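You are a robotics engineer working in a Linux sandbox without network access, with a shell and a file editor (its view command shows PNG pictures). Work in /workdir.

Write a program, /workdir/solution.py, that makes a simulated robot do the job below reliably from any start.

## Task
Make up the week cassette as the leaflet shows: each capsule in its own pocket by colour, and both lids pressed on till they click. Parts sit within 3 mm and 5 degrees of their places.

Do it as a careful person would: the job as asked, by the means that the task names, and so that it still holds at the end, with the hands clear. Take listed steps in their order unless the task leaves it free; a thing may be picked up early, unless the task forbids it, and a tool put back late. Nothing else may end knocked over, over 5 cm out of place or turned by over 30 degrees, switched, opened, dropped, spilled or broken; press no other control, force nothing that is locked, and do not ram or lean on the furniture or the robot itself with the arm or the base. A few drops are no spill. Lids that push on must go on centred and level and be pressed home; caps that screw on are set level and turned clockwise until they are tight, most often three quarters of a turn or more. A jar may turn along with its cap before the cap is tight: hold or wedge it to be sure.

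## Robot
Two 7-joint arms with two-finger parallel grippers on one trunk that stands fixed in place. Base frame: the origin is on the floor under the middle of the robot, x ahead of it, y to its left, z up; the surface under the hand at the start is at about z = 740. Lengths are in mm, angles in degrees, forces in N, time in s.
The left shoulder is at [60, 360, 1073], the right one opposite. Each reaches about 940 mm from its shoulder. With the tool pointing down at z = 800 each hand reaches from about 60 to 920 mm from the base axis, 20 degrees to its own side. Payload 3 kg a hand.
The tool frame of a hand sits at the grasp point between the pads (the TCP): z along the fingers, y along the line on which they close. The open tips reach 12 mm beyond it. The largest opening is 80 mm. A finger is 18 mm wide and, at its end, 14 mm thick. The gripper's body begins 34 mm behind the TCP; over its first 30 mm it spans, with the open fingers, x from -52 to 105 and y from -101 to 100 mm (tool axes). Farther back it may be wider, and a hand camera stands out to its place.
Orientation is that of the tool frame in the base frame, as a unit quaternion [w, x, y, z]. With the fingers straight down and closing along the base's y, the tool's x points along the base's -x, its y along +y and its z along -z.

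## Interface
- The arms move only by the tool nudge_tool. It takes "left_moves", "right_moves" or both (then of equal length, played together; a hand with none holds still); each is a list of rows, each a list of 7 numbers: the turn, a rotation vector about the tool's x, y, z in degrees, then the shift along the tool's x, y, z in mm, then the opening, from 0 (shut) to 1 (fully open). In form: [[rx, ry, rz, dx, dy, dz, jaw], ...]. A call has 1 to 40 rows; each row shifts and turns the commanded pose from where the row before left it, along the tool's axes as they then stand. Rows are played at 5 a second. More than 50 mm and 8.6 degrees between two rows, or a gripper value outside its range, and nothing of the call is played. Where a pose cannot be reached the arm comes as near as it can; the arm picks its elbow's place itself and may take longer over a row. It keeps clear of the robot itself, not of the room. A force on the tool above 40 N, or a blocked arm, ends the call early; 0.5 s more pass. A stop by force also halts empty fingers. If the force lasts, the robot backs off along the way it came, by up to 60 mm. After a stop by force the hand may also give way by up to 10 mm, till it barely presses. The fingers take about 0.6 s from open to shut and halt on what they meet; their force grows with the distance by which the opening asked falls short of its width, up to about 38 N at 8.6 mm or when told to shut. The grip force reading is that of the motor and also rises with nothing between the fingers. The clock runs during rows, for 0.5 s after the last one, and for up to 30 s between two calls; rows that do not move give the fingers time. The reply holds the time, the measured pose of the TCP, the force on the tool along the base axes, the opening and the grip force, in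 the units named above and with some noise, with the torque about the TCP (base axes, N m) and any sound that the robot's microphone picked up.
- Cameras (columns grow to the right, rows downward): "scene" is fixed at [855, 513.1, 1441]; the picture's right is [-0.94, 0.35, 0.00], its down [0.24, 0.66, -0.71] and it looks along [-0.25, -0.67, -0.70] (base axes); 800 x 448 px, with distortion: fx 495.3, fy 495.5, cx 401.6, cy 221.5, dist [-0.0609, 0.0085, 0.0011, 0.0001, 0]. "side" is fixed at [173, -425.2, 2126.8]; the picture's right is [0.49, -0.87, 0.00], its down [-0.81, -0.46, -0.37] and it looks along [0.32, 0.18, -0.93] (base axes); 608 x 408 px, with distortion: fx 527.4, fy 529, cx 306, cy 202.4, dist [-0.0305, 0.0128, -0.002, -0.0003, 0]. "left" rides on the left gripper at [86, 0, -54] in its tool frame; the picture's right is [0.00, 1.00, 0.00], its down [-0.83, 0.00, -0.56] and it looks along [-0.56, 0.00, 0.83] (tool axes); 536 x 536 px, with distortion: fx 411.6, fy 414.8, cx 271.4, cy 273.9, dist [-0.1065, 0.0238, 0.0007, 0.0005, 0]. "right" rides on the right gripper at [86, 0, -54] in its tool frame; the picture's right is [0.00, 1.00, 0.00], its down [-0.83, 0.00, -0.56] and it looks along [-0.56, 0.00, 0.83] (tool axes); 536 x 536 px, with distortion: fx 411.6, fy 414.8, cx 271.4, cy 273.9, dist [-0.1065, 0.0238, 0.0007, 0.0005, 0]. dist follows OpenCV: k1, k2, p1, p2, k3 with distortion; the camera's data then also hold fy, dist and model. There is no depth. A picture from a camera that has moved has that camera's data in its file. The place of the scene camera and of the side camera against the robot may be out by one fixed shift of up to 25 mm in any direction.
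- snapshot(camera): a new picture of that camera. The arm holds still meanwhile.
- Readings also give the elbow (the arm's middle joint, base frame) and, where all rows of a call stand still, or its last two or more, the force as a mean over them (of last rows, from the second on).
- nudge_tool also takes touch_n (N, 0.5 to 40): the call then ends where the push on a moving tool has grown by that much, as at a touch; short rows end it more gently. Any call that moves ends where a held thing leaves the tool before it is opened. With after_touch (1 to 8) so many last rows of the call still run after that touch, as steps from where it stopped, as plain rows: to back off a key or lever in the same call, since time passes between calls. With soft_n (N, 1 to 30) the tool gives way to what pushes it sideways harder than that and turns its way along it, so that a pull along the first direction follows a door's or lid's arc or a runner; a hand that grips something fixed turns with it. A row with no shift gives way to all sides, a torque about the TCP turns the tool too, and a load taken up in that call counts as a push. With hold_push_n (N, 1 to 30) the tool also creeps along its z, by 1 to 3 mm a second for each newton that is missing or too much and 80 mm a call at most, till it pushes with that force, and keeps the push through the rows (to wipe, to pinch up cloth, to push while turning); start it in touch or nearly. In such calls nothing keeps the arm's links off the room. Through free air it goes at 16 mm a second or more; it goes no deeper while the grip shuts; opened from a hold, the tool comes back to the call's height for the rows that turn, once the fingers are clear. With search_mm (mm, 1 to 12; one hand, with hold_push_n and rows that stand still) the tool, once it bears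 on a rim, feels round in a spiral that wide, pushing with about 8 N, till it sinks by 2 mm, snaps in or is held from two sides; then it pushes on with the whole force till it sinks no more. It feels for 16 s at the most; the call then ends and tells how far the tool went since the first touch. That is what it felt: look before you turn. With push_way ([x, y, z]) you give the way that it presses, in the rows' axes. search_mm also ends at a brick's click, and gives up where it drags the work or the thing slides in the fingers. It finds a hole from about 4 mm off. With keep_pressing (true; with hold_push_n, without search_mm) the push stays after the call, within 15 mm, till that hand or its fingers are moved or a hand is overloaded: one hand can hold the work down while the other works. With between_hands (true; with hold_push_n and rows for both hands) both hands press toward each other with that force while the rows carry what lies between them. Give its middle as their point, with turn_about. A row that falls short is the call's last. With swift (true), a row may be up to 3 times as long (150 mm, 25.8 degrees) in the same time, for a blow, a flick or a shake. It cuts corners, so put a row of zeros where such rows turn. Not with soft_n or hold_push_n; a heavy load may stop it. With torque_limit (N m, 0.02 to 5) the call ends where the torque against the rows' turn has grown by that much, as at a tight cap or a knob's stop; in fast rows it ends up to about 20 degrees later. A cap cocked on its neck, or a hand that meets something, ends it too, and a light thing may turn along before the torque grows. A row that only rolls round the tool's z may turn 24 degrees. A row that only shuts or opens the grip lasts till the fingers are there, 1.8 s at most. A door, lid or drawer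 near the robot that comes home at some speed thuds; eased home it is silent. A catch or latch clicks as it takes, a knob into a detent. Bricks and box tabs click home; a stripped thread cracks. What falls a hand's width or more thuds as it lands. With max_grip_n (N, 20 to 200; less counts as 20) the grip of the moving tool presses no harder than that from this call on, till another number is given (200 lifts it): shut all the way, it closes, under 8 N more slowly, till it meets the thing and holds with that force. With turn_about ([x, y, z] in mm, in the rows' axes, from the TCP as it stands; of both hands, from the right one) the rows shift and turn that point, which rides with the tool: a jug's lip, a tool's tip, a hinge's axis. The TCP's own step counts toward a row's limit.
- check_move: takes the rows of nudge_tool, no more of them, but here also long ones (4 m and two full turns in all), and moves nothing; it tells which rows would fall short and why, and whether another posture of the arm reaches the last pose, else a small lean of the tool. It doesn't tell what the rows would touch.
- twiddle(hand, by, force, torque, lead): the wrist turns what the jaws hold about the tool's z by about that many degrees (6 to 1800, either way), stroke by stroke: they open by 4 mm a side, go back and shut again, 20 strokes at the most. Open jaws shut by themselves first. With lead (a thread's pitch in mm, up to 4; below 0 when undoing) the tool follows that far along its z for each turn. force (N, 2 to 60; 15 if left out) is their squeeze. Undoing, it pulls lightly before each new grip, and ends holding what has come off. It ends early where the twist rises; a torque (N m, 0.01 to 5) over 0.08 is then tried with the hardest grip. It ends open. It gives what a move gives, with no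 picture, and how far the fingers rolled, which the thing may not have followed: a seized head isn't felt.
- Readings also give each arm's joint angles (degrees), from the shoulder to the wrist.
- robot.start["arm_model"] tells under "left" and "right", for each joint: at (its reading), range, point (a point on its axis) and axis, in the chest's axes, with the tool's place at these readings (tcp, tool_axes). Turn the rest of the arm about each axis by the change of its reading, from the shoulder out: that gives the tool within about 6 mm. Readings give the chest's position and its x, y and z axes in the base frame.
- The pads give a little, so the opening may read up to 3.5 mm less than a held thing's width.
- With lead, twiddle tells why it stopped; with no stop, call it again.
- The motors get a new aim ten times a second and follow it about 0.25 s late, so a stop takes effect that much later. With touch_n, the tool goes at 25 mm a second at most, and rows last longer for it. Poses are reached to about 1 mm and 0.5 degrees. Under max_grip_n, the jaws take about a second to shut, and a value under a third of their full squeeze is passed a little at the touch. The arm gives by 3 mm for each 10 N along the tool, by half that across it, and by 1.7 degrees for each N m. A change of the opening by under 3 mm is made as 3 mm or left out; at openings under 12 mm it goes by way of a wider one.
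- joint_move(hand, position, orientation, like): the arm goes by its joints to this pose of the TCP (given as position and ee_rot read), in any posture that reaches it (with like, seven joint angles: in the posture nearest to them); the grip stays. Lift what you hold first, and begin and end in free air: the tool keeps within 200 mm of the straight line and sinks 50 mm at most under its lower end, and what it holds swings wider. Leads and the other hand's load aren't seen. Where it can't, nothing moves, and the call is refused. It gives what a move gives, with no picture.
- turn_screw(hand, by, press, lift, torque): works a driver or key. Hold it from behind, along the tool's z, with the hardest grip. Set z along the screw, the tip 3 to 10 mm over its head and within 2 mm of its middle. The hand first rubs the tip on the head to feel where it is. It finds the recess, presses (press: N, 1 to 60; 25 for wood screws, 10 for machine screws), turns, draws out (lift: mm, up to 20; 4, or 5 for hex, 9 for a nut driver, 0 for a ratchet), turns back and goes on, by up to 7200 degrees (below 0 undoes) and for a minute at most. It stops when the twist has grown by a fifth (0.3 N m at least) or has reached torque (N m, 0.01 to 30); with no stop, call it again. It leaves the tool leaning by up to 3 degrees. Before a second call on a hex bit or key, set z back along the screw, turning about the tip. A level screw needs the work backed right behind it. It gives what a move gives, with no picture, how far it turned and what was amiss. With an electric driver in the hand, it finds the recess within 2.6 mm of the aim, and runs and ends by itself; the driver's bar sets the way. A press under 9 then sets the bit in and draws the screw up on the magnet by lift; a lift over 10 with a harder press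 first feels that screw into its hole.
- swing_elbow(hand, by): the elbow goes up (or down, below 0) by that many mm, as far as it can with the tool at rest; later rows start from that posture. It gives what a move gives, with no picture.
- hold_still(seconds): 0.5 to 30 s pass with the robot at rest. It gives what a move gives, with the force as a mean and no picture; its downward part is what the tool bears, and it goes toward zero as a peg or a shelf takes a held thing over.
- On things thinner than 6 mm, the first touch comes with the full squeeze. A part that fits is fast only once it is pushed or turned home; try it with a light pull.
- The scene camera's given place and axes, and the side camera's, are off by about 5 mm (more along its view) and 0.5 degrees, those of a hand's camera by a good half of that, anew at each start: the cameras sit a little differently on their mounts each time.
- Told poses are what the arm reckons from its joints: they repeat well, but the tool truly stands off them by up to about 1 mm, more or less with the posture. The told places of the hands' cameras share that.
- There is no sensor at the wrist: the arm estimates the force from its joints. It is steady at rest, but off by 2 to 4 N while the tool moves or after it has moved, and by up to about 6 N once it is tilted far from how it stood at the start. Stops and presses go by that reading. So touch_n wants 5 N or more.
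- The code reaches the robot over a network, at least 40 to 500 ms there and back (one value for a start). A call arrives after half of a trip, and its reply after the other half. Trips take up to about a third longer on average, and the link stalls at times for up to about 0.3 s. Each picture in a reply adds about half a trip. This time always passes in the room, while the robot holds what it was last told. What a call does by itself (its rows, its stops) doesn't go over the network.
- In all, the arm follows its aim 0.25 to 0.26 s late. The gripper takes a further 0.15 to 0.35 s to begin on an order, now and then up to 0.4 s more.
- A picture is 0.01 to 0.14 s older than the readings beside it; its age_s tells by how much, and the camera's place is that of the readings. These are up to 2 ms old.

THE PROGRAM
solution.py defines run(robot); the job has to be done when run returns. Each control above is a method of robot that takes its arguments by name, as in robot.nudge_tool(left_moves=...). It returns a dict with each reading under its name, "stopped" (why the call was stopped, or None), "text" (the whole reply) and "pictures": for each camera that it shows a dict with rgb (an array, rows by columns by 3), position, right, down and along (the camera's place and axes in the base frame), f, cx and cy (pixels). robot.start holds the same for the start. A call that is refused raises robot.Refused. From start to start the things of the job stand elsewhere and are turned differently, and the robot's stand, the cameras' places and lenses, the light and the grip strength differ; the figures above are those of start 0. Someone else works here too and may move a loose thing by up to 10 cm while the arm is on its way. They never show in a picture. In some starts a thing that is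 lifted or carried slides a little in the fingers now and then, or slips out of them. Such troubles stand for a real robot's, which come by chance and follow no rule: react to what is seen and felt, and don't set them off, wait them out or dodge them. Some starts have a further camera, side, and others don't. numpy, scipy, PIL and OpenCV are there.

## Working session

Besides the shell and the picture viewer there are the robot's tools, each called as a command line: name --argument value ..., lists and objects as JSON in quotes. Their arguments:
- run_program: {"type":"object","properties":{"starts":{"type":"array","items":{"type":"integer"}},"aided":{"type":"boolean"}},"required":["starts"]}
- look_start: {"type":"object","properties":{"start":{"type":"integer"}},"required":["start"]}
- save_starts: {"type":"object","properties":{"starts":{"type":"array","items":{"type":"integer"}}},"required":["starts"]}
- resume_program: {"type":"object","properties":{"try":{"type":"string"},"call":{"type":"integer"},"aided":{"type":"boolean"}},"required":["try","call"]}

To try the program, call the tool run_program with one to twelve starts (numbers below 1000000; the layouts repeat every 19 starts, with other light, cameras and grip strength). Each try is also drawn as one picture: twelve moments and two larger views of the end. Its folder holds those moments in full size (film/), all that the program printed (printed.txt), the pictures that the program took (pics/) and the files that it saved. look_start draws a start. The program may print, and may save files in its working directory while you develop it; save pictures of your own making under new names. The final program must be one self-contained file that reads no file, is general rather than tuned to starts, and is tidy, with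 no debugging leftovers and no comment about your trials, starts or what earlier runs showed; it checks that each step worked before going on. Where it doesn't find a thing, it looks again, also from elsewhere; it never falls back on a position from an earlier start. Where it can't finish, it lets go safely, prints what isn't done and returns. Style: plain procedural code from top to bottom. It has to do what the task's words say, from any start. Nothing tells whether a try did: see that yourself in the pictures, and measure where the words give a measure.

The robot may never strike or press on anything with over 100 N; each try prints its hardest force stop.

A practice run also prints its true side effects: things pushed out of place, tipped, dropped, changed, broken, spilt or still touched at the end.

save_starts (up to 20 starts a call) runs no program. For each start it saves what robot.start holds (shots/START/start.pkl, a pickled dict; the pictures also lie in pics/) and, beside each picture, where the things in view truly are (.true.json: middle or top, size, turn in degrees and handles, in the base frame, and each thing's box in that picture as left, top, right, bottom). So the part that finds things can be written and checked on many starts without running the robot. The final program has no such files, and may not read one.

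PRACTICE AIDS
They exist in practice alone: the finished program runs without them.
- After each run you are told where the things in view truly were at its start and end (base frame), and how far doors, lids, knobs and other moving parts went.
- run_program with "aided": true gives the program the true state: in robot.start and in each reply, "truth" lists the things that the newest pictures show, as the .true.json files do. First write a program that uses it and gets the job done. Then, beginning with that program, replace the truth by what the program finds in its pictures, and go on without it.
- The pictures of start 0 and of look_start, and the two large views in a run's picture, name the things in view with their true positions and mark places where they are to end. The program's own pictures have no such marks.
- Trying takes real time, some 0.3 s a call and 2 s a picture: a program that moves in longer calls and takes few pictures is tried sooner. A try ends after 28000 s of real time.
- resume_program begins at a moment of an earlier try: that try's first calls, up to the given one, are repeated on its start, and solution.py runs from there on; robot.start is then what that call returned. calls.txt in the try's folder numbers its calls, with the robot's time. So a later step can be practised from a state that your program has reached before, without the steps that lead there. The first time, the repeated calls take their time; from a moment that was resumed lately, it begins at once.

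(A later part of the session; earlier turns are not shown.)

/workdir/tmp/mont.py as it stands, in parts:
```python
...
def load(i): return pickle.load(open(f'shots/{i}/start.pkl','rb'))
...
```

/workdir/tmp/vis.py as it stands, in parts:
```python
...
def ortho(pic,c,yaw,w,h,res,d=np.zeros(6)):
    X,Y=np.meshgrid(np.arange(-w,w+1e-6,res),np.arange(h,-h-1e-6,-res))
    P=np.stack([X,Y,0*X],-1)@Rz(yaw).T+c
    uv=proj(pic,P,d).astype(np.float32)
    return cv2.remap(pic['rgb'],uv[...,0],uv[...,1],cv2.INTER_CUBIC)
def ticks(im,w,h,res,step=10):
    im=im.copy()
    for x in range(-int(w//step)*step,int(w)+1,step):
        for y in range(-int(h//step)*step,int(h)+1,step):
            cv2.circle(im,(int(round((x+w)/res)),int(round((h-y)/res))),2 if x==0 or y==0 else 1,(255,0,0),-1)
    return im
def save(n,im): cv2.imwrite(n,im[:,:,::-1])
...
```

View /workdir/tmp/a.png

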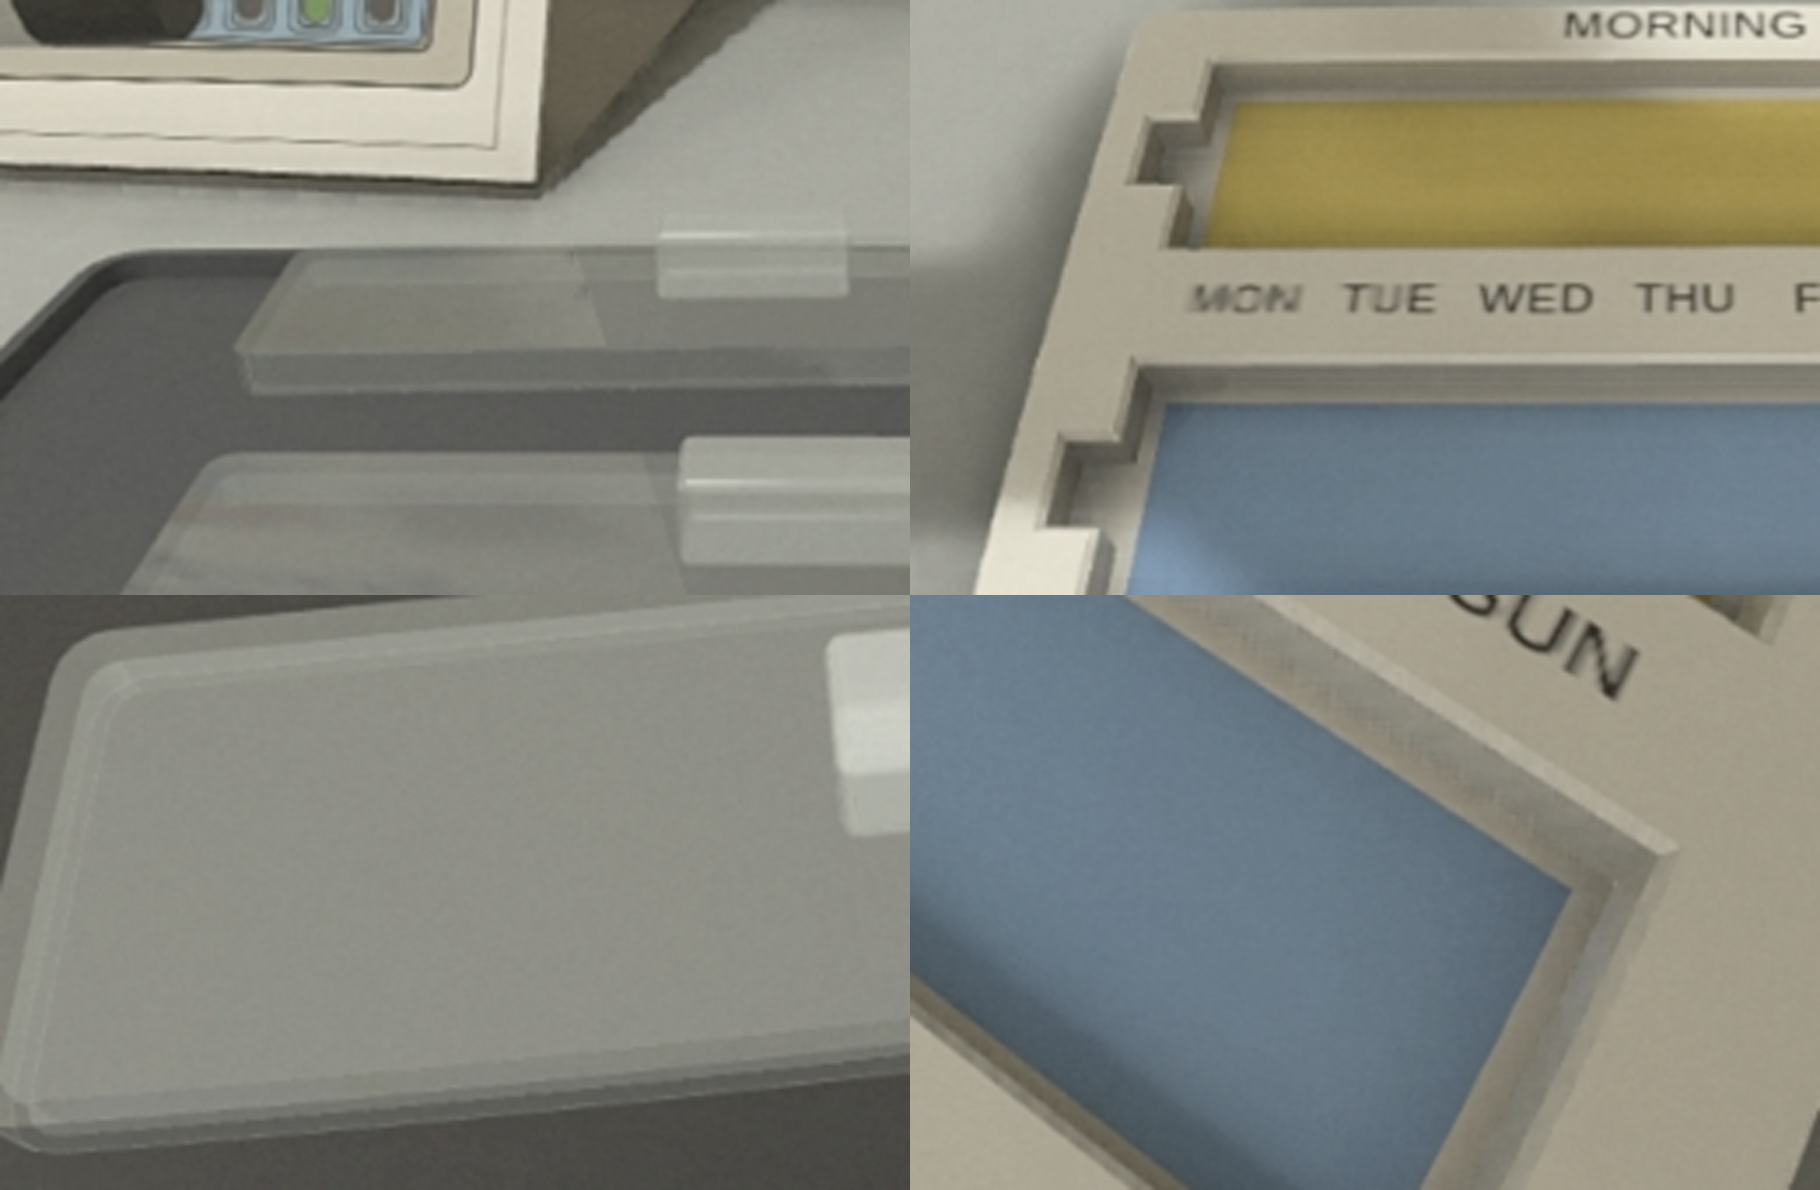

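```bash
cd /workdir
cat > tmp/base2.py <<'E'
import numpy as np, cv2, pickle
from scipy.spatial.transform import Rotation as Rot
np.set_printoptions(suppress=True,precision=2)
def rot_of(q): return Rot.from_quat([q[1],q[2],q[3],q[0]]).as_matrix()
def Rz(a): return Rot.from_euler('z',a,degrees=True).as_matrix()
def down(yaw=0): return Rz(yaw)@np.diag([-1.,1,-1])
S={'log':[],'yaw':{'left':0,'right':0},'jaw':{'left':1,'right':1}}
def rep(tag,h,r):
    S['r']=r
    extra={k:v for k,v in r.items() if not k.startswith(('left','right','chest')) and k not in('text','pictures','truth','time_s','stopped')}
    print(tag,h[0],r[h+'_position'],'F',r[h+'_force'],'T',r[h+'_torque'],'w',r[h+'_width'],r[h+'_gripper_force'],r['stopped'],extra)
def go(robot,h,p,yaw=None,step=40,**k):
    r=S['r']; p0=np.array(r[h+'_position']); R0=rot_of(r[h+'_ee_rot']); y0=S['yaw'][h]
    if yaw is None: yaw=y0
    n=int(max(1,np.ceil(np.linalg.norm(p-p0)/step),np.ceil(abs(yaw-y0)/7.5)))
    rows=[];R=R0
    for i in range(1,n+1):
        R1=down(y0+(yaw-y0)*i/n)
        rows.append([*map(float,Rot.from_matrix(R.T@R1).as_rotvec(degrees=True)),*map(float,R.T@(p-p0)/n),S['jaw'][h]]);R=R1
    S['yaw'][h]=yaw
    if not k: rows+=[[0,0,0,0,0,0,S['jaw'][h]]]
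    for a in range(0,len(rows),40): r=robot.nudge_tool(**{h+'_moves':rows[a:a+40]},**k)
    rep('go %s'%np.round(p,1),h,r); return r
def fine(robot,h,p,tol=.5):
    for i in range(4):
        if np.linalg.norm(np.array(S['r'][h+'_position'])-p)<tol: break
        go(robot,h,p)
def jaw(robot,h,w,**k):
    S['jaw'][h]=w/80
    r=robot.nudge_tool(**{h+'_moves':[[0,0,0,0,0,0,w/80]]*2},**k); rep('jaw %s'%w,h,r)
def snap(robot,tag,h='right'):
    s=robot.snapshot(camera=h); r=S['r']
    S['log'].append(dict(tag=tag,pic=s['pictures'][h],r={k:v for k,v in r.items() if k not in('pictures','truth','text')}))
    pickle.dump(S['log'],open('log.pkl','wb'))
    return s
def truth(s,name):
    for t in s.get('truth',[]):
        if name in t['name']: print('    ',t['name'],t['centre'],t['yaw'],t['tilt'],t['foot_top_z'])
E
cat tmp/base2.py > solution.py; cat >> solution.py <<'E'
def run(robot):
    S['r']=robot.start; h='right'
    go(robot,'left',[500,400,1013])
    C=np.array([663.43,-187.51,0]); cy=-127.74
    for (x,y),side in (((565.56,-495.78),1),((633.02,-487.79),-1)):
        jaw(robot,h,48)
        go(robot,h,[x,y,820],96.84); snap(robot,'over strip')
        go(robot,h,[x,y,780]); fine(robot,h,[x,y,780]); go(robot,h,[x,y,766.5],step=4,touch_n=8)
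        jaw(robot,h,0,max_grip_n=20); snap(robot,'grip strip')
        go(robot,h,[x,y,800],step=15)
        t=C+Rz(cy)@[0,30*side,0]
        go(robot,h,t+[0,0,830],cy+180); snap(robot,'strip high')
        go(robot,h,t+[0,0,782]); fine(robot,h,t+[0,0,782]); truth(snap(robot,'strip hover'),'e')
        go(robot,h,t+[0,0,764],step=1.2,touch_n=6); 
        jaw(robot,h,46); go(robot,h,t+[0,0,830]); s=snap(robot,'strip placed'); truth(s,'strip'); truth(s,'cass')
    for (x,y,a),k in (((426,-62,52),0),((516,-32,92),2)):
        jaw(robot,h,22)
        go(robot,h,[x,y,800],a); snap(robot,'over cap'); go(robot,h,[x,y,770]); fine(robot,h,[x,y,770]);snap(robot,'over cap low')
        go(robot,h,[x,y,748],step=1.2,touch_n=5)
        go(robot,h,[x,y,753.3],step=2)
        jaw(robot,h,0,max_grip_n=20); snap(robot,'grip cap')
        go(robot,h,[x,y,795],step=15)
        t=C+Rz(cy)@[-66+22*k,30,0]
        go(robot,h,t+[0,0,795],cy+90); snap(robot,'cap hover')
        go(robot,h,t+[0,0,778]); fine(robot,h,t+[0,0,778]); snap(robot,'cap low')
        jaw(robot,h,18); go(robot,h,t+[0,0,830]); s=snap(robot,'cap placed'); truth(s,'morin'); print(t)
    x,y=702.48,-479.37
    jaw(robot,h,30)
    go(robot,h,[x,y,830],96.8); snap(robot,'over lid')
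    go(robot,h,[x,y,780]); fine(robot,h,[x,y,780]); go(robot,h,[x,y,765],step=4,touch_n=8)
    jaw(robot,h,0,max_grip_n=20); snap(robot,'grip lid')
    go(robot,h,[x,y,810],step=15); snap(robot,'lid lifted')
    t=C+Rz(cy)@[0,30,0]
    go(robot,h,t+[0,0,830],cy+180); snap(robot,'lid high')
    go(robot,h,t+[0,0,791]); fine(robot,h,t+[0,0,791]); snap(robot,'lid hover')
    go(robot,h,t+[0,0,775],step=1.2,touch_n=5); snap(robot,'lid touch')
    for i in range(10):
        r=robot.nudge_tool(right_moves=[[0,0,0,0,0,1,0]]+[[0]*7]*2); rep('press',h,r)
        if r['stopped'] or r['right_force'][2]>30: break
    print(r['text']); snap(robot,'lid pressed')
    go(robot,h,np.array(r['right_position'])+[0,0,6])
    jaw(robot,h,30); go(robot,h,t+[0,0,860]); s=snap(robot,'lid placed'); truth(s,'strip'); truth(s,'cass')
E
```

```text
(no output)
```

run_program --starts '[0]' --aided true

```text
start 0: the program ran to its end; ended at 183 s after 111 calls; force stops 1, the hardest at 40 N; side effects: none; picture: runs/004_start0/film.png
truly, at the start (base frame, mm): week cassette middle [663.0, -188.0, 747.0], turned -128.0 degrees; morning strip middle [565.0, -492.0, 753.0], turned -83.0 degrees; moringa capsule middle [553.0, 101.0, 749.0], turned 134.0 degrees; beetroot capsule middle [709.0, 102.0, 749.0], turned 7.0 degrees; moringa capsule middle [426.0, -62.0, 745.0], turned 52.0 degrees; beetroot capsule middle [709.0, 36.0, 749.0], turned 118.0 degrees; moringa capsule middle [516.0, -32.0, 745.0], turned -88.0 degrees; calcium capsule middle [769.0, 102.0, 749.0], turned -7.0 degrees; calcium capsule middle [762.0, 9.0, 749.0], turned 123.0 degrees; evening strip middle [633.0, -484.0, 753.0], turned -83.0 degrees; black seed capsule middle [628.0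, 186.0, 749.0], turned 77.0 degrees; calcium capsule middle [746.0, 199.0, 749.0], turned 0.0 degrees; black seed capsule middle [649.0, 103.0, 749.0], turned -7.0 degrees; beetroot capsule middle [710.0, 152.0, 749.0], turned -7.0 degrees; black seed capsule middle [652.0, 35.0, 749.0], turned 5.0 degrees; moringa capsule middle [584.0, 172.0, 749.0], turned 109.0 degrees
truly, at the end (base frame, mm): week cassette middle [664.0, -188.0, 747.0], turned -128.0 degrees; morning strip middle [690.0, -203.0, 755.0], turned -128.0 degrees; moringa capsule middle [551.0, 101.0, 749.0], turned 132.0 degrees; beetroot capsule middle [707.0, 101.0, 749.0], turned 5.0 degrees; moringa capsule middle [727.0, -153.0, 758.0], turned -38.0 degrees; beetroot capsule middle [708.0, 35.0, 749.0], turned 117.0 degrees; moringa capsule middle [517.0, -32.0, 745.0], turned -88.0 degrees; calcium capsule middle [767.0, 101.0, 749.0], turned -9.0 degrees; calcium capsule middle [760.0, 7.0, 749.0], turned 122.0 degrees; evening strip middle [643.0, -166.0, 755.0], turned -128.0 degrees; black seed capsule middle [627.0, 185.0, 749.0], turned 76.0 degrees; calcium capsule middle [745.0, 198.0, 749.0], turned -1.0 degrees; black seed capsule middle [647.0, 102.0, 749.0], turned -8.0 degrees; beetroot capsule middle [708.0, 151.0, 749.0], turned -8.0 degrees; black seed capsule middle [648.0, 34.0, 749.0], turned 4.0 degrees; moringa capsule middle [583.0, 172.0, 749.0], turned 108.0 degrees
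stops so far': '1, the hardest at 40 N'}
press r [687.7, -205.7, 780.1] F [-1.3, 0.0, 8.9] T [-0.01, -0.02, 0.06] w 11.4 17.7 None {'stops so far': '1, the hardest at 40 N'}
press r [687.6, -205.7, 780.1] F [-0.8, -0.4, 10.5] T [-0.05, 0.0, 0.09] w 11.4 17.7 None {'stops so far': '1, the hardest at 40 N'}
press r [687.8, -205.7, 780.0] F [-0.1, 0.8, 11.9] T [-0.06, 0.0, 0.07] w 11.4 17.6 None {'stops so far': '1, the hardest at 40 N'}
press r [687.7, -205.8, 779.2] F [-1.5, 0.5, 12.2] T [-0.09, 0.01, 0.06] w 11.4 17.9 None {'heard': 'snap', 'stops so far': '1, the hardest at 40 N'}
press r [687.9, -205.7, 779.2] F [-2.5, -0.8, 14.0] T [-0.11, -0.01, 0.08] w 11.4 17.9 None {'stops so far': '1, the hardest at 40 N'}
press r [688.1, -205.6, 779.2] F [-2.3, 0.5, 15.6] T [-0.11, 0.02, 0.06] w 11.4 17.2 None {'stops so far': '1, the hardest at 40 N'}
press r [688.2, -205.6, 779.2] F [-3.6, 0.3, 17.5] T [-0.12, 0.01, 0.06] w 11.4 17.2 None {'stops so far': '1, the hardest at 40 N'}
time_s: 176.0
left_position: [500.0, 400.0, 1013.4]
left_ee_rot: [0.001, 0.0, 1.0, 0.0]
left_force: [-0.8, -1.0, 0.2]
left_mean force: [-0.83, -0.92, 0.12]
left_torque: [0.19, -0.19, 0.07]
left_width: 80.0
left_gripper_force: 0.0
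left_joint angles: [-0.1, -13.9, -5.0, 143.1, -1.5, 50.7, -4.0]
left_elbow: [64.0, 367.1, 1399.0]
right_position: [688.2, -205.6, 779.2]
right_ee_rot: [0.002, -0.442, 0.897, -0.002]
right_force: [-3.6, 0.3, 17.5]
right_mean force: [-3.64, 0.15, 17.62]
right_torque: [-0.12, 0.01, 0.06]
right_width: 11.4
right_gripper_force: 17.2
right_joint angles: [13.7, 41.7, 0.1, 103.6, -0.5, 34.4, -38.3]
right_elbow: [324.0, -296.2, 1254.1]
right joints allow a turn about the tool's z of: [190.0, -200.0]
chest position: [-0.6, -0.0, 1072.9]
chest axes: [[1.0, 0.0, 0.0005], [0.0, 1.0, -0.0001], [-0.0005, 0.0001, 1.0]]
stops so far: 1, the hardest at 40 N
go [ 688.2 -205.6  785.2] r [688.0, -205.8, 779.2] F [1.8, 1.2, 5.9] T [-0.06, -0.04, 0.16] w 11.4 17.5 None {'stops so far': '1, the hardest at 40 N'}
jaw 30 r [687.7, -205.9, 779.2] F [0.4, 0.9, 0.5] T [-0.08, -0.05, 0.1] w 30.4 0.0 None {'stops so far': '1, the hardest at 40 N'}
go [ 687.2 -205.9  860. ] r [686.2, -206.2, 856.9] F [-1.0, 0.5, 0.3] T [0.0, -0.15, -0.04] w 30.4 0.0 None {'stops so far': '1, the hardest at 40 N'}
     morning strip [690.0, -203.0, 755.0] -128.0 0 [746.0, 764.0]
     evening strip [643.0, -166.0, 755.0] -128.0 0 [746.0, 764.0]
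     week cassette [664.0, -188.0, 747.0] -128.0 0 [740.0, 754.0]
```

```bash
cd /workdir; grep -v '^left_\|^right_\|^chest' runs/004_start0/printed.txt | sed -e "s/T \[[^]]*\]//" -e "s/'stops so far': '1, the hardest at 40 N'//" -e 's/None {}//' | cut -c1-260 | head -96; python3 - <<'E'
import pickle,cv2,numpy as np
L=pickle.load(open('runs/004_start0/log.pkl','rb'))
ims=[]
for l in L:
    im=cv2.resize(l['pic']['rgb'][::-1,::-1,::-1],(320,320),interpolation=cv2.INTER_AREA); cv2.putText(im,str(len(ims))+l['tag'],(5,310),0,.6,(0,0,255),2); ims.append(im)
while len(ims)%6: ims.append(ims[0]*0)
cv2.imwrite('tmp/a.png',np.vstack([np.hstack(ims[k:k+6]) for k in range(0,len(ims),6)]))
E
```

```text
go [ 500  400 1013] l [500.6, 400.2, 1012.9] F [-0.3, -0.9, 0.0]  w 80.0 0.1 
jaw 48 r [637.3, -266.1, 1054.9] F [0.7, 0.1, -0.8]  w 48.0 0.1 
go [ 565.6 -495.8  820. ] r [565.5, -495.9, 819.2] F [1.0, 0.5, 0.3]  w 48.0 0.0 
go [ 565.6 -495.8  780. ] r [565.2, -495.2, 780.1] F [-0.5, -0.3, -0.7]  w 48.0 0.1 
go [ 565.6 -495.8  780. ] r [566.3, -496.0, 780.3] F [-0.1, 0.5, -0.3]  w 48.0 0.1 
go [ 565.6 -495.8  780. ] r [565.1, -495.9, 780.2] F [-0.4, 0.8, -0.2]  w 48.0 0.1 
go [ 565.6 -495.8  780. ] r [565.2, -495.8, 779.2] F [-0.7, 0.7, 0.2]  w 48.0 0.1 
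go [ 565.6 -495.8  780. ] r [566.3, -496.1, 780.1] F [-0.9, 0.2, -0.9]  w 48.0 0.0 
go [ 565.6 -495.8  766.5] r [565.3, -495.2, 766.9] F [0.0, 0.4, 0.5]  w 48.0 0.0 
jaw 0 r [565.2, -495.1, 767.0] F [0.0, 0.4, 0.4]  w 37.4 19.1 
go [ 565.6 -495.8  800. ] r [565.6, -496.0, 799.9] F [0.0, -0.5, -1.7]  w 37.4 18.9 
go [ 687.2 -205.9  830. ] r [687.8, -205.7, 829.5] F [-1.1, 0.3, -1.1]  w 37.4 18.6 
go [ 687.2 -205.9  782. ] r [686.6, -206.3, 782.3] F [1.0, -0.6, -0.9]  w 37.4 18.7 
go [ 687.2 -205.9  782. ] r [687.1, -206.0, 781.8] F [0.5, 0.9, -0.9]  w 37.4 19.3 
     week cassette [663.0, -188.0, 747.0] -128.0 0 [740.0, 754.0]
     moringa capsule [553.0, 101.0, 749.0] 134.0 2 [744.0, 755.0]
     beetroot capsule [709.0, 102.0, 749.0] 7.0 0 [744.0, 754.0]
     moringa capsule [426.0, -62.0, 745.0] 52.0 0 [740.0, 750.0]
     beetroot capsule [709.0, 36.0, 749.0] 118.0 0 [744.0, 754.0]
     moringa capsule [516.0, -32.0, 745.0] -88.0 0 [740.0, 750.0]
     calcium capsule [769.0, 102.0, 749.0] -7.0 0 [744.0, 754.0]
     calcium capsule [762.0, 9.0, 749.0] 123.0 0 [744.0, 754.0]
     evening strip [633.0, -484.0, 753.0] -83.0 0 [744.0, 762.0]
     black seed capsule [628.0, 186.0, 749.0] 77.0 0 [744.0, 754.0]
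     calcium capsule [746.0, 199.0, 749.0] 0.0 0 [744.0, 754.0]
     black seed capsule [649.0, 103.0, 749.0] -7.0 0 [744.0, 754.0]
     beetroot capsule [710.0, 152.0, 749.0] -7.0 0 [744.0, 754.0]
     black seed capsule [652.0, 35.0, 749.0] 5.0 0 [744.0, 754.0]
     moringa capsule [584.0, 172.0, 749.0] 109.0 0 [744.0, 754.0]
go [ 687.2 -205.9  764. ] r [687.5, -205.6, 769.0] F [-0.1, 0.0, 1.1]  w 37.4 18.5 stopped in row 14 (right hand): the force on the tool changed by as much as was asked; the commanded pose now lies on the row's line, as far along as the tool got {'stopped in r
jaw 46 r [687.5, -205.6, 769.0] F [-0.3, 0.0, 1.2]  w 46.4 0.0 
go [ 687.2 -205.9  830. ] r [686.7, -206.2, 830.1] F [-0.8, 0.2, -0.2]  w 46.4 0.0 
     morning strip [689.0, -203.0, 755.0] -128.0 0 [746.0, 764.0]
     evening strip [633.0, -484.0, 753.0] -83.0 0 [744.0, 762.0]
     week cassette [663.0, -188.0, 747.0] -128.0 0 [740.0, 754.0]
jaw 48 r [686.7, -206.1, 829.8] F [-0.8, 0.2, -0.3]  w 46.4 0.0 
go [ 633.  -487.8  820. ] r [634.1, -488.0, 820.7] F [-0.9, 0.8, -0.4]  w 46.4 0.1 
go [ 633.  -487.8  780. ] r [633.0, -488.0, 779.6] F [-1.2, 1.1, -0.4]  w 46.4 0.0 
go [ 633.  -487.8  766.5] r [633.0, -487.3, 766.0] F [-0.2, -0.1, 0.4]  w 46.4 0.0 
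jaw 0 r [632.8, -487.4, 766.1] F [-0.2, -0.2, 0.4]  w 37.4 18.6 
go [ 633.  -487.8  800. ] r [632.9, -487.9, 800.2] F [0.5, 0.3, -2.0]  w 37.4 18.3 
go [ 639.7 -169.1  830. ] r [640.5, -169.4, 830.9] F [-0.8, -0.4, -1.0]  w 37.4 18.3 
go [ 639.7 -169.1  782. ] r [640.0, -169.2, 781.8] F [-0.1, 0.2, -0.3]  w 37.4 18.2 
     week cassette [663.0, -188.0, 747.0] -128.0 0 [740.0, 754.0]
     moringa capsule [553.0, 101.0, 749.0] 134.0 2 [744.0, 755.0]
     beetroot capsule [709.0, 102.0, 749.0] 7.0 0 [744.0, 754.0]
     moringa capsule [426.0, -62.0, 745.0] 52.0 0 [740.0, 750.0]
     beetroot capsule [709.0, 36.0, 749.0] 118.0 0 [744.0, 754.0]
     moringa capsule [516.0, -32.0, 745.0] -88.0 0 [740.0, 750.0]
     calcium capsule [769.0, 102.0, 749.0] -7.0 0 [744.0, 754.0]
     calcium capsule [762.0, 9.0, 749.0] 123.0 0 [744.0, 754.0]
     evening strip [642.0, -166.0, 769.0] -128.0 1 [759.0, 779.0]
     black seed capsule [628.0, 186.0, 749.0] 77.0 0 [744.0, 754.0]
     calcium capsule [746.0, 199.0, 749.0] 0.0 0 [744.0, 754.0]
     black seed capsule [649.0, 103.0, 749.0] -7.0 0 [744.0, 754.0]
     beetroot capsule [710.0, 152.0, 749.0] -7.0 0 [744.0, 754.0]
     black seed capsule [652.0, 35.0, 749.0] 5.0 0 [744.0, 754.0]
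     moringa capsule [584.0, 172.0, 749.0] 109.0 0 [744.0, 754.0]
go [ 639.7 -169.1  764. ] r [640.5, -169.2, 768.2] F [0.3, 1.2, 0.6]  w 37.4 18.3 stopped in row 15 (right hand): the force on the tool changed by as much as was asked; the commanded pose now lies on the row's line, as far along as the tool got {'stopped in ro
jaw 46 r [640.5, -169.2, 768.2] F [0.4, 1.0, 0.6]  w 46.4 0.0 
go [ 639.7 -169.1  830. ] r [639.8, -168.8, 829.5] F [-0.4, 0.2, -1.0]  w 46.4 0.0 
     morning strip [689.0, -203.0, 755.0] -128.0 0 [746.0, 764.0]
     evening strip [643.0, -166.0, 755.0] -128.0 0 [746.0, 764.0]
     week cassette [663.0, -188.0, 747.0] -128.0 0 [740.0, 754.0]
jaw 22 r [639.8, -168.7, 829.6] F [-0.3, 0.2, -1.0]  w 21.4 0.0 
go [426 -62 800] r [425.4, -62.3, 801.8] F [-0.2, 0.7, -0.4]  w 21.4 0.1 
go [426 -62 770] r [425.7, -62.2, 769.2] F [-0.5, -0.6, 0.7]  w 21.4 0.1 
go [426 -62 770] r [426.2, -61.6, 770.2] F [-0.5, -0.7, -1.0]  w 21.4 0.1 
go [426 -62 748] r [425.7, -61.5, 752.5] F [0.8, 0.2, 1.1]  w 21.4 0.1 stopped in row 17 (right hand): the force on the tool changed by as much as was asked; the commanded pose now lies on the row's line, as far along as the tool got {'stopped in row 17 (right
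go [426.  -62.  753.3] r [426.6, -62.3, 753.3] F [-0.3, -0.3, -0.1]  w 21.4 0.0 
jaw 0 r [426.6, -62.3, 753.3] F [-0.2, -0.2, 0.0]  w 8.7 24.8 
go [426 -62 795] r [426.0, -62.1, 795.3] F [0.7, -1.4, -1.3]  w 8.7 24.6 
go [ 727.6 -153.7  795. ] r [727.4, -154.3, 794.2] F [-0.6, 0.2, -1.1]  w 8.7 24.6 
go [ 727.6 -153.7  778. ] r [727.9, -153.1, 778.2] F [-0.8, 0.4, -0.4]  w 8.7 24.9 
go [ 727.6 -153.7  778. ] r [727.8, -153.9, 777.8] F [-0.5, -0.4, 0.1]  w 8.7 24.8 
jaw 18 r [727.9, -153.8, 777.7] F [-0.4, -0.4, 0.1]  w 17.7 0.2 
go [ 727.6 -153.7  830. ] r [726.8, -154.0, 829.9] F [0.1, 0.7, -1.3]  w 17.7 0.0 
     moringa capsule [553.0, 101.0, 749.0] 134.0 2 [744.0, 755.0]
     moringa capsule [726.0, -153.0, 758.0] -38.0 0 [753.0, 763.0]
     moringa capsule [516.0, -32.0, 745.0] -88.0 0 [740.0, 750.0]
     moringa capsule [584.0, 172.0, 749.0] 109.0 0 [744.0, 754.0]
[ 727.55 -153.68    0.  ]
jaw 22 r [726.7, -154.0, 829.7] F [0.1, 0.6, -1.2]  w 21.7 0.1 
go [516 -32 800] r [515.9, -31.3, 798.3] F [-0.1, 0.2, -0.5]  w 21.7 0.0 
go [516 -32 770] r [516.4, -32.1, 770.3] F [0.4, -0.1, 0.8]  w 21.7 0.0 
go [516 -32 770] r [516.4, -32.2, 770.4] F [0.6, 0.0, 0.8]  w 21.7 0.0 
go [516 -32 770] r [515.9, -32.1, 770.3] F [1.3, 0.8, -0.8]  w 21.7 0.1 
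go [516 -32 748] r [515.5, -31.7, 760.1] F [0.2, 0.4, 0.8]  w 21.7 0.1 stopped in row 11 (right hand): the force on the tool changed by as much as was asked; the commanded pose now lies on the row's line, as far along as the tool got {'stopped in row 11 (right
go [516.  -32.  753.3] r [515.9, -31.6, 759.9] F [-7.2, -3.7, 16.3]  w 20.8 0.0 
jaw 0 r [518.3, -29.3, 762.4] F [-0.6, 0.8, 0.7]  w 0.0 1.7 stopped in row 2 (right hand): the force on the tool passed its limit at 40 N (the readings are from after the stop); the commanded pose is now the measured one {, 'stopped in row 2 (right hand)': 'th
go [516 -32 795] r [515.5, -32.5, 793.5] F [0.0, 0.5, -1.8]  w 0.0 1.7 
go [ 700.6 -188.5  795. ] r [700.7, -188.6, 795.1] F [-0.7, 1.1, -0.1]  w 0.0 0.9 
go [ 700.6 -188.5  778. ] r [700.6, -188.6, 777.9] F [-0.7, 0.0, 0.9]  w 0.0 1.0 
jaw 18 r [700.7, -188.5, 777.9] F [-0.2, 0.0, 0.7]  w 18.0 0.1 
go [ 700.6 -188.5  830. ] r [701.0, -188.3, 831.1] F [0.2, 0.3, -0.7]  w 18.0 0.0 
     moringa capsule [551.0, 101.0, 749.0] 132.0 0 [744.0, 754.0]
```

View /workdir/tmp/a.png

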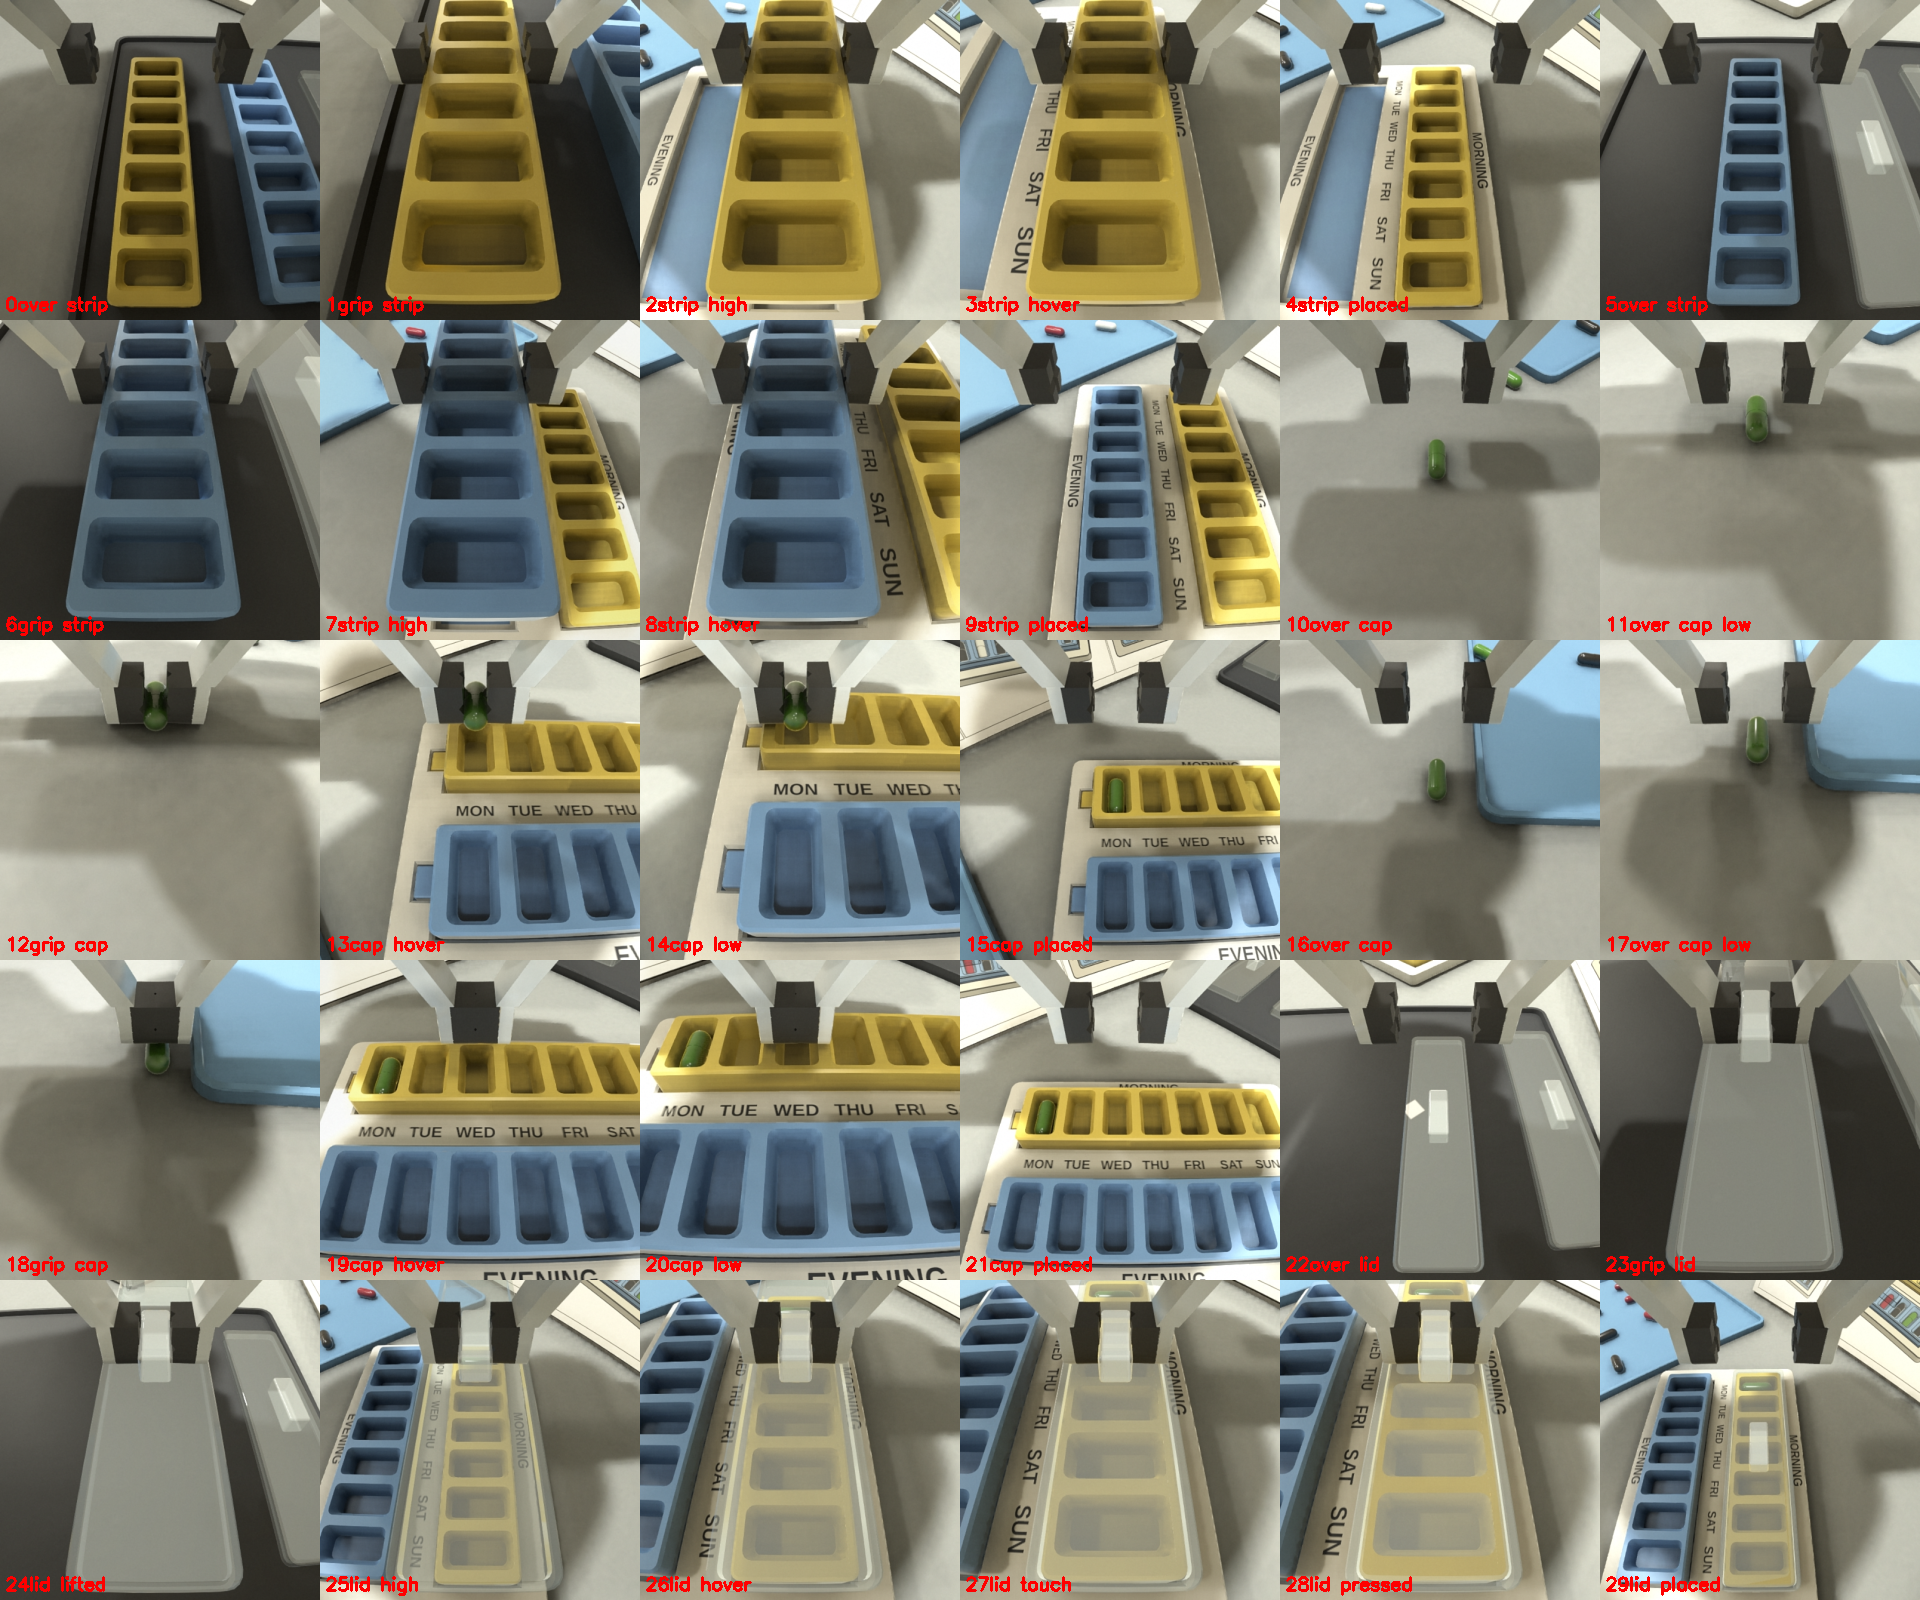

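```bash
cd /workdir; grep -v '^left_\|^right_\|^chest' runs/004_start0/printed.txt | sed -e "s/'stops so far': '1, the hardest at 40 N'//" -e 's/None {}//' | cut -c1-150 | sed -n 100,125p; ls runs/004_start0/film
```

```text
[ 700.62 -188.47    0.  ]
jaw 30 r [700.9, -188.3, 830.9] F [0.1, 0.3, -0.6] T [-0.05, 0.02, -0.15] w 30.0 0.0 
go [ 702.5 -479.4  830. ] r [701.1, -480.1, 829.7] F [-0.8, 1.1, -0.1] T [-0.03, -0.06, -0.05] w 30.0 0.1 
go [ 702.5 -479.4  780. ] r [702.9, -478.7, 780.3] F [-0.3, 1.0, 0.3] T [-0.15, 0.06, 0.01] w 30.0 0.0 
go [ 702.5 -479.4  780. ] r [702.8, -478.6, 780.4] F [0.6, 0.4, -0.1] T [-0.06, 0.16, 0.02] w 30.0 0.0 
go [ 702.5 -479.4  780. ] r [702.3, -479.6, 779.3] F [-0.3, 0.8, 0.7] T [-0.09, 0.06, 0.04] w 30.0 0.0 
go [ 702.5 -479.4  780. ] r [702.2, -479.8, 780.6] F [-0.5, 0.2, -0.3] T [0.06, -0.08, 0.02] w 30.0 0.1 
go [ 702.5 -479.4  780. ] r [702.5, -479.4, 779.5] F [0.9, 0.2, -0.7] T [0.04, 0.07, 0.08] w 30.0 0.0 
go [ 702.5 -479.4  765. ] r [702.5, -479.5, 764.9] F [-0.4, 0.3, 0.7] T [-0.02, -0.02, -0.07] w 30.0 0.2 
jaw 0 r [702.3, -479.5, 765.2] F [0.4, 0.5, -0.7] T [-0.05, 0.04, -0.1] w 11.4 17.5 
go [ 702.5 -479.4  810. ] r [702.5, -479.6, 810.0] F [-0.2, -0.2, -1.1] T [0.11, 0.09, -0.04] w 11.4 17.3 
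go [ 687.2 -205.9  830. ] r [686.0, -206.1, 830.7] F [-1.0, 0.2, -1.0] T [0.14, -0.22, -0.07] w 11.4 17.1 
go [ 687.2 -205.9  791. ] r [687.2, -205.3, 790.3] F [-0.5, 0.7, 0.2] T [-0.01, -0.06, -0.03] w 11.4 17.7 
go [ 687.2 -205.9  791. ] r [686.9, -206.2, 790.9] F [-1.0, 1.3, -0.2] T [0.06, -0.03, 0.0] w 11.4 17.0 
go [ 687.2 -205.9  775. ] r [687.3, -206.2, 780.4] F [0.3, 0.7, 1.4] T [-0.03, -0.05, 0.06] w 11.4 17.4 stopped in row 13 (right hand): the force on t
press r [687.4, -206.0, 780.3] F [0.3, 0.9, 3.1] T [0.01, -0.07, 0.07] w 11.4 17.3 
press r [687.5, -205.9, 780.2] F [-0.1, 0.8, 5.1] T [0.0, -0.05, 0.06] w 11.4 17.2 
press r [687.4, -205.7, 780.2] F [0.2, 0.4, 6.9] T [-0.02, -0.04, 0.07] w 11.4 17.8 
press r [687.7, -205.7, 780.1] F [-1.3, 0.0, 8.9] T [-0.01, -0.02, 0.06] w 11.4 17.7 
press r [687.6, -205.7, 780.1] F [-0.8, -0.4, 10.5] T [-0.05, 0.0, 0.09] w 11.4 17.7 
press r [687.8, -205.7, 780.0] F [-0.1, 0.8, 11.9] T [-0.06, 0.0, 0.07] w 11.4 17.6 
press r [687.7, -205.8, 779.2] F [-1.5, 0.5, 12.2] T [-0.09, 0.01, 0.06] w 11.4 17.9 None {'heard': 'snap', }
press r [687.9, -205.7, 779.2] F [-2.5, -0.8, 14.0] T [-0.11, -0.01, 0.08] w 11.4 17.9 
press r [688.1, -205.6, 779.2] F [-2.3, 0.5, 15.6] T [-0.11, 0.02, 0.06] w 11.4 17.2 
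press r [688.2, -205.6, 779.2] F [-3.6, 0.3, 17.5] T [-0.12, 0.01, 0.06] w 11.4 17.2 
time_s: 176.0
00_0s.png
01_14s.png
02_32s.png
03_45s.png
04_59s.png
05_78s.png
06_89s.png
07_110s.png
08_123s.png
09_142s.png
10_170s.png
11_183s.png
```

View /workdir/runs/004_start0/film.png

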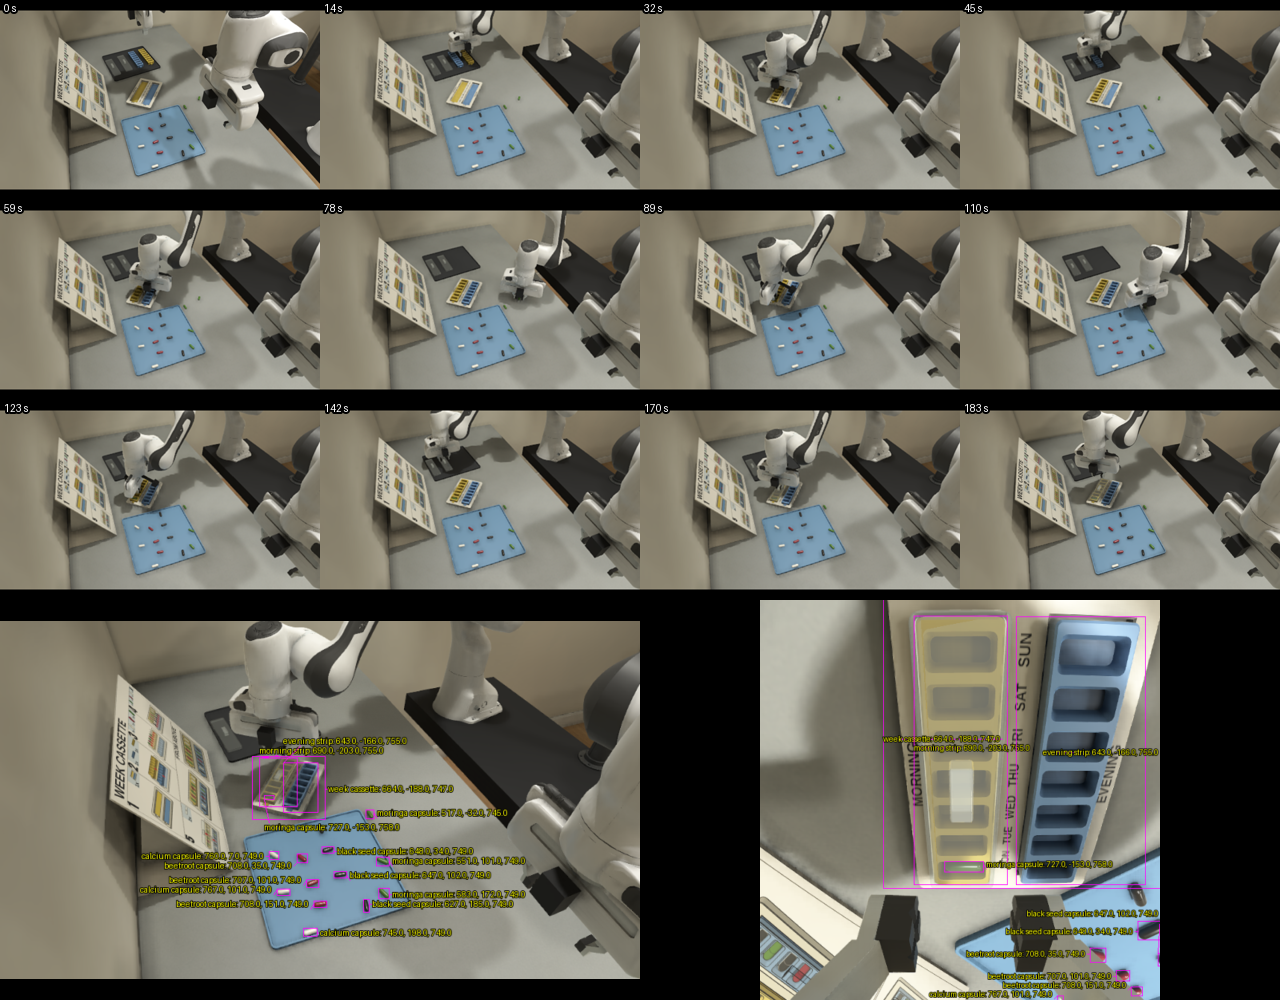

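```bash
cd /workdir
python3 - <<'E'
import sys; sys.path.insert(0,'/workdir/tmp')
from vis import *
L=pickle.load(open('runs/004_start0/log.pkl','rb')); d=np.load('tmp/d0.npy')
c=np.array([633.02,-487.79,0])
a=[ticks(ortho(L[6]['pic'],c+Rz(-83.16)@[45,0,z],-83.16,45,24,.1,d),45,24,.1,5) for z in (747,751)]
c=np.array([663.43,-187.51,0])+Rz(-127.74)@[0,-30,0]
b=[ticks(ortho(L[14]['pic'],c+Rz(-127.74)@[-45,0,z],-127.74,45,24,.1,d),45,24,.1,5) for z in (749,753)]
g=lambda im:(255*(im/255.)**0.6).astype(np.uint8)
save('tmp/a.png',g(np.vstack([np.hstack(a),np.hstack(b)])))
E
```

```text
(no output)
```

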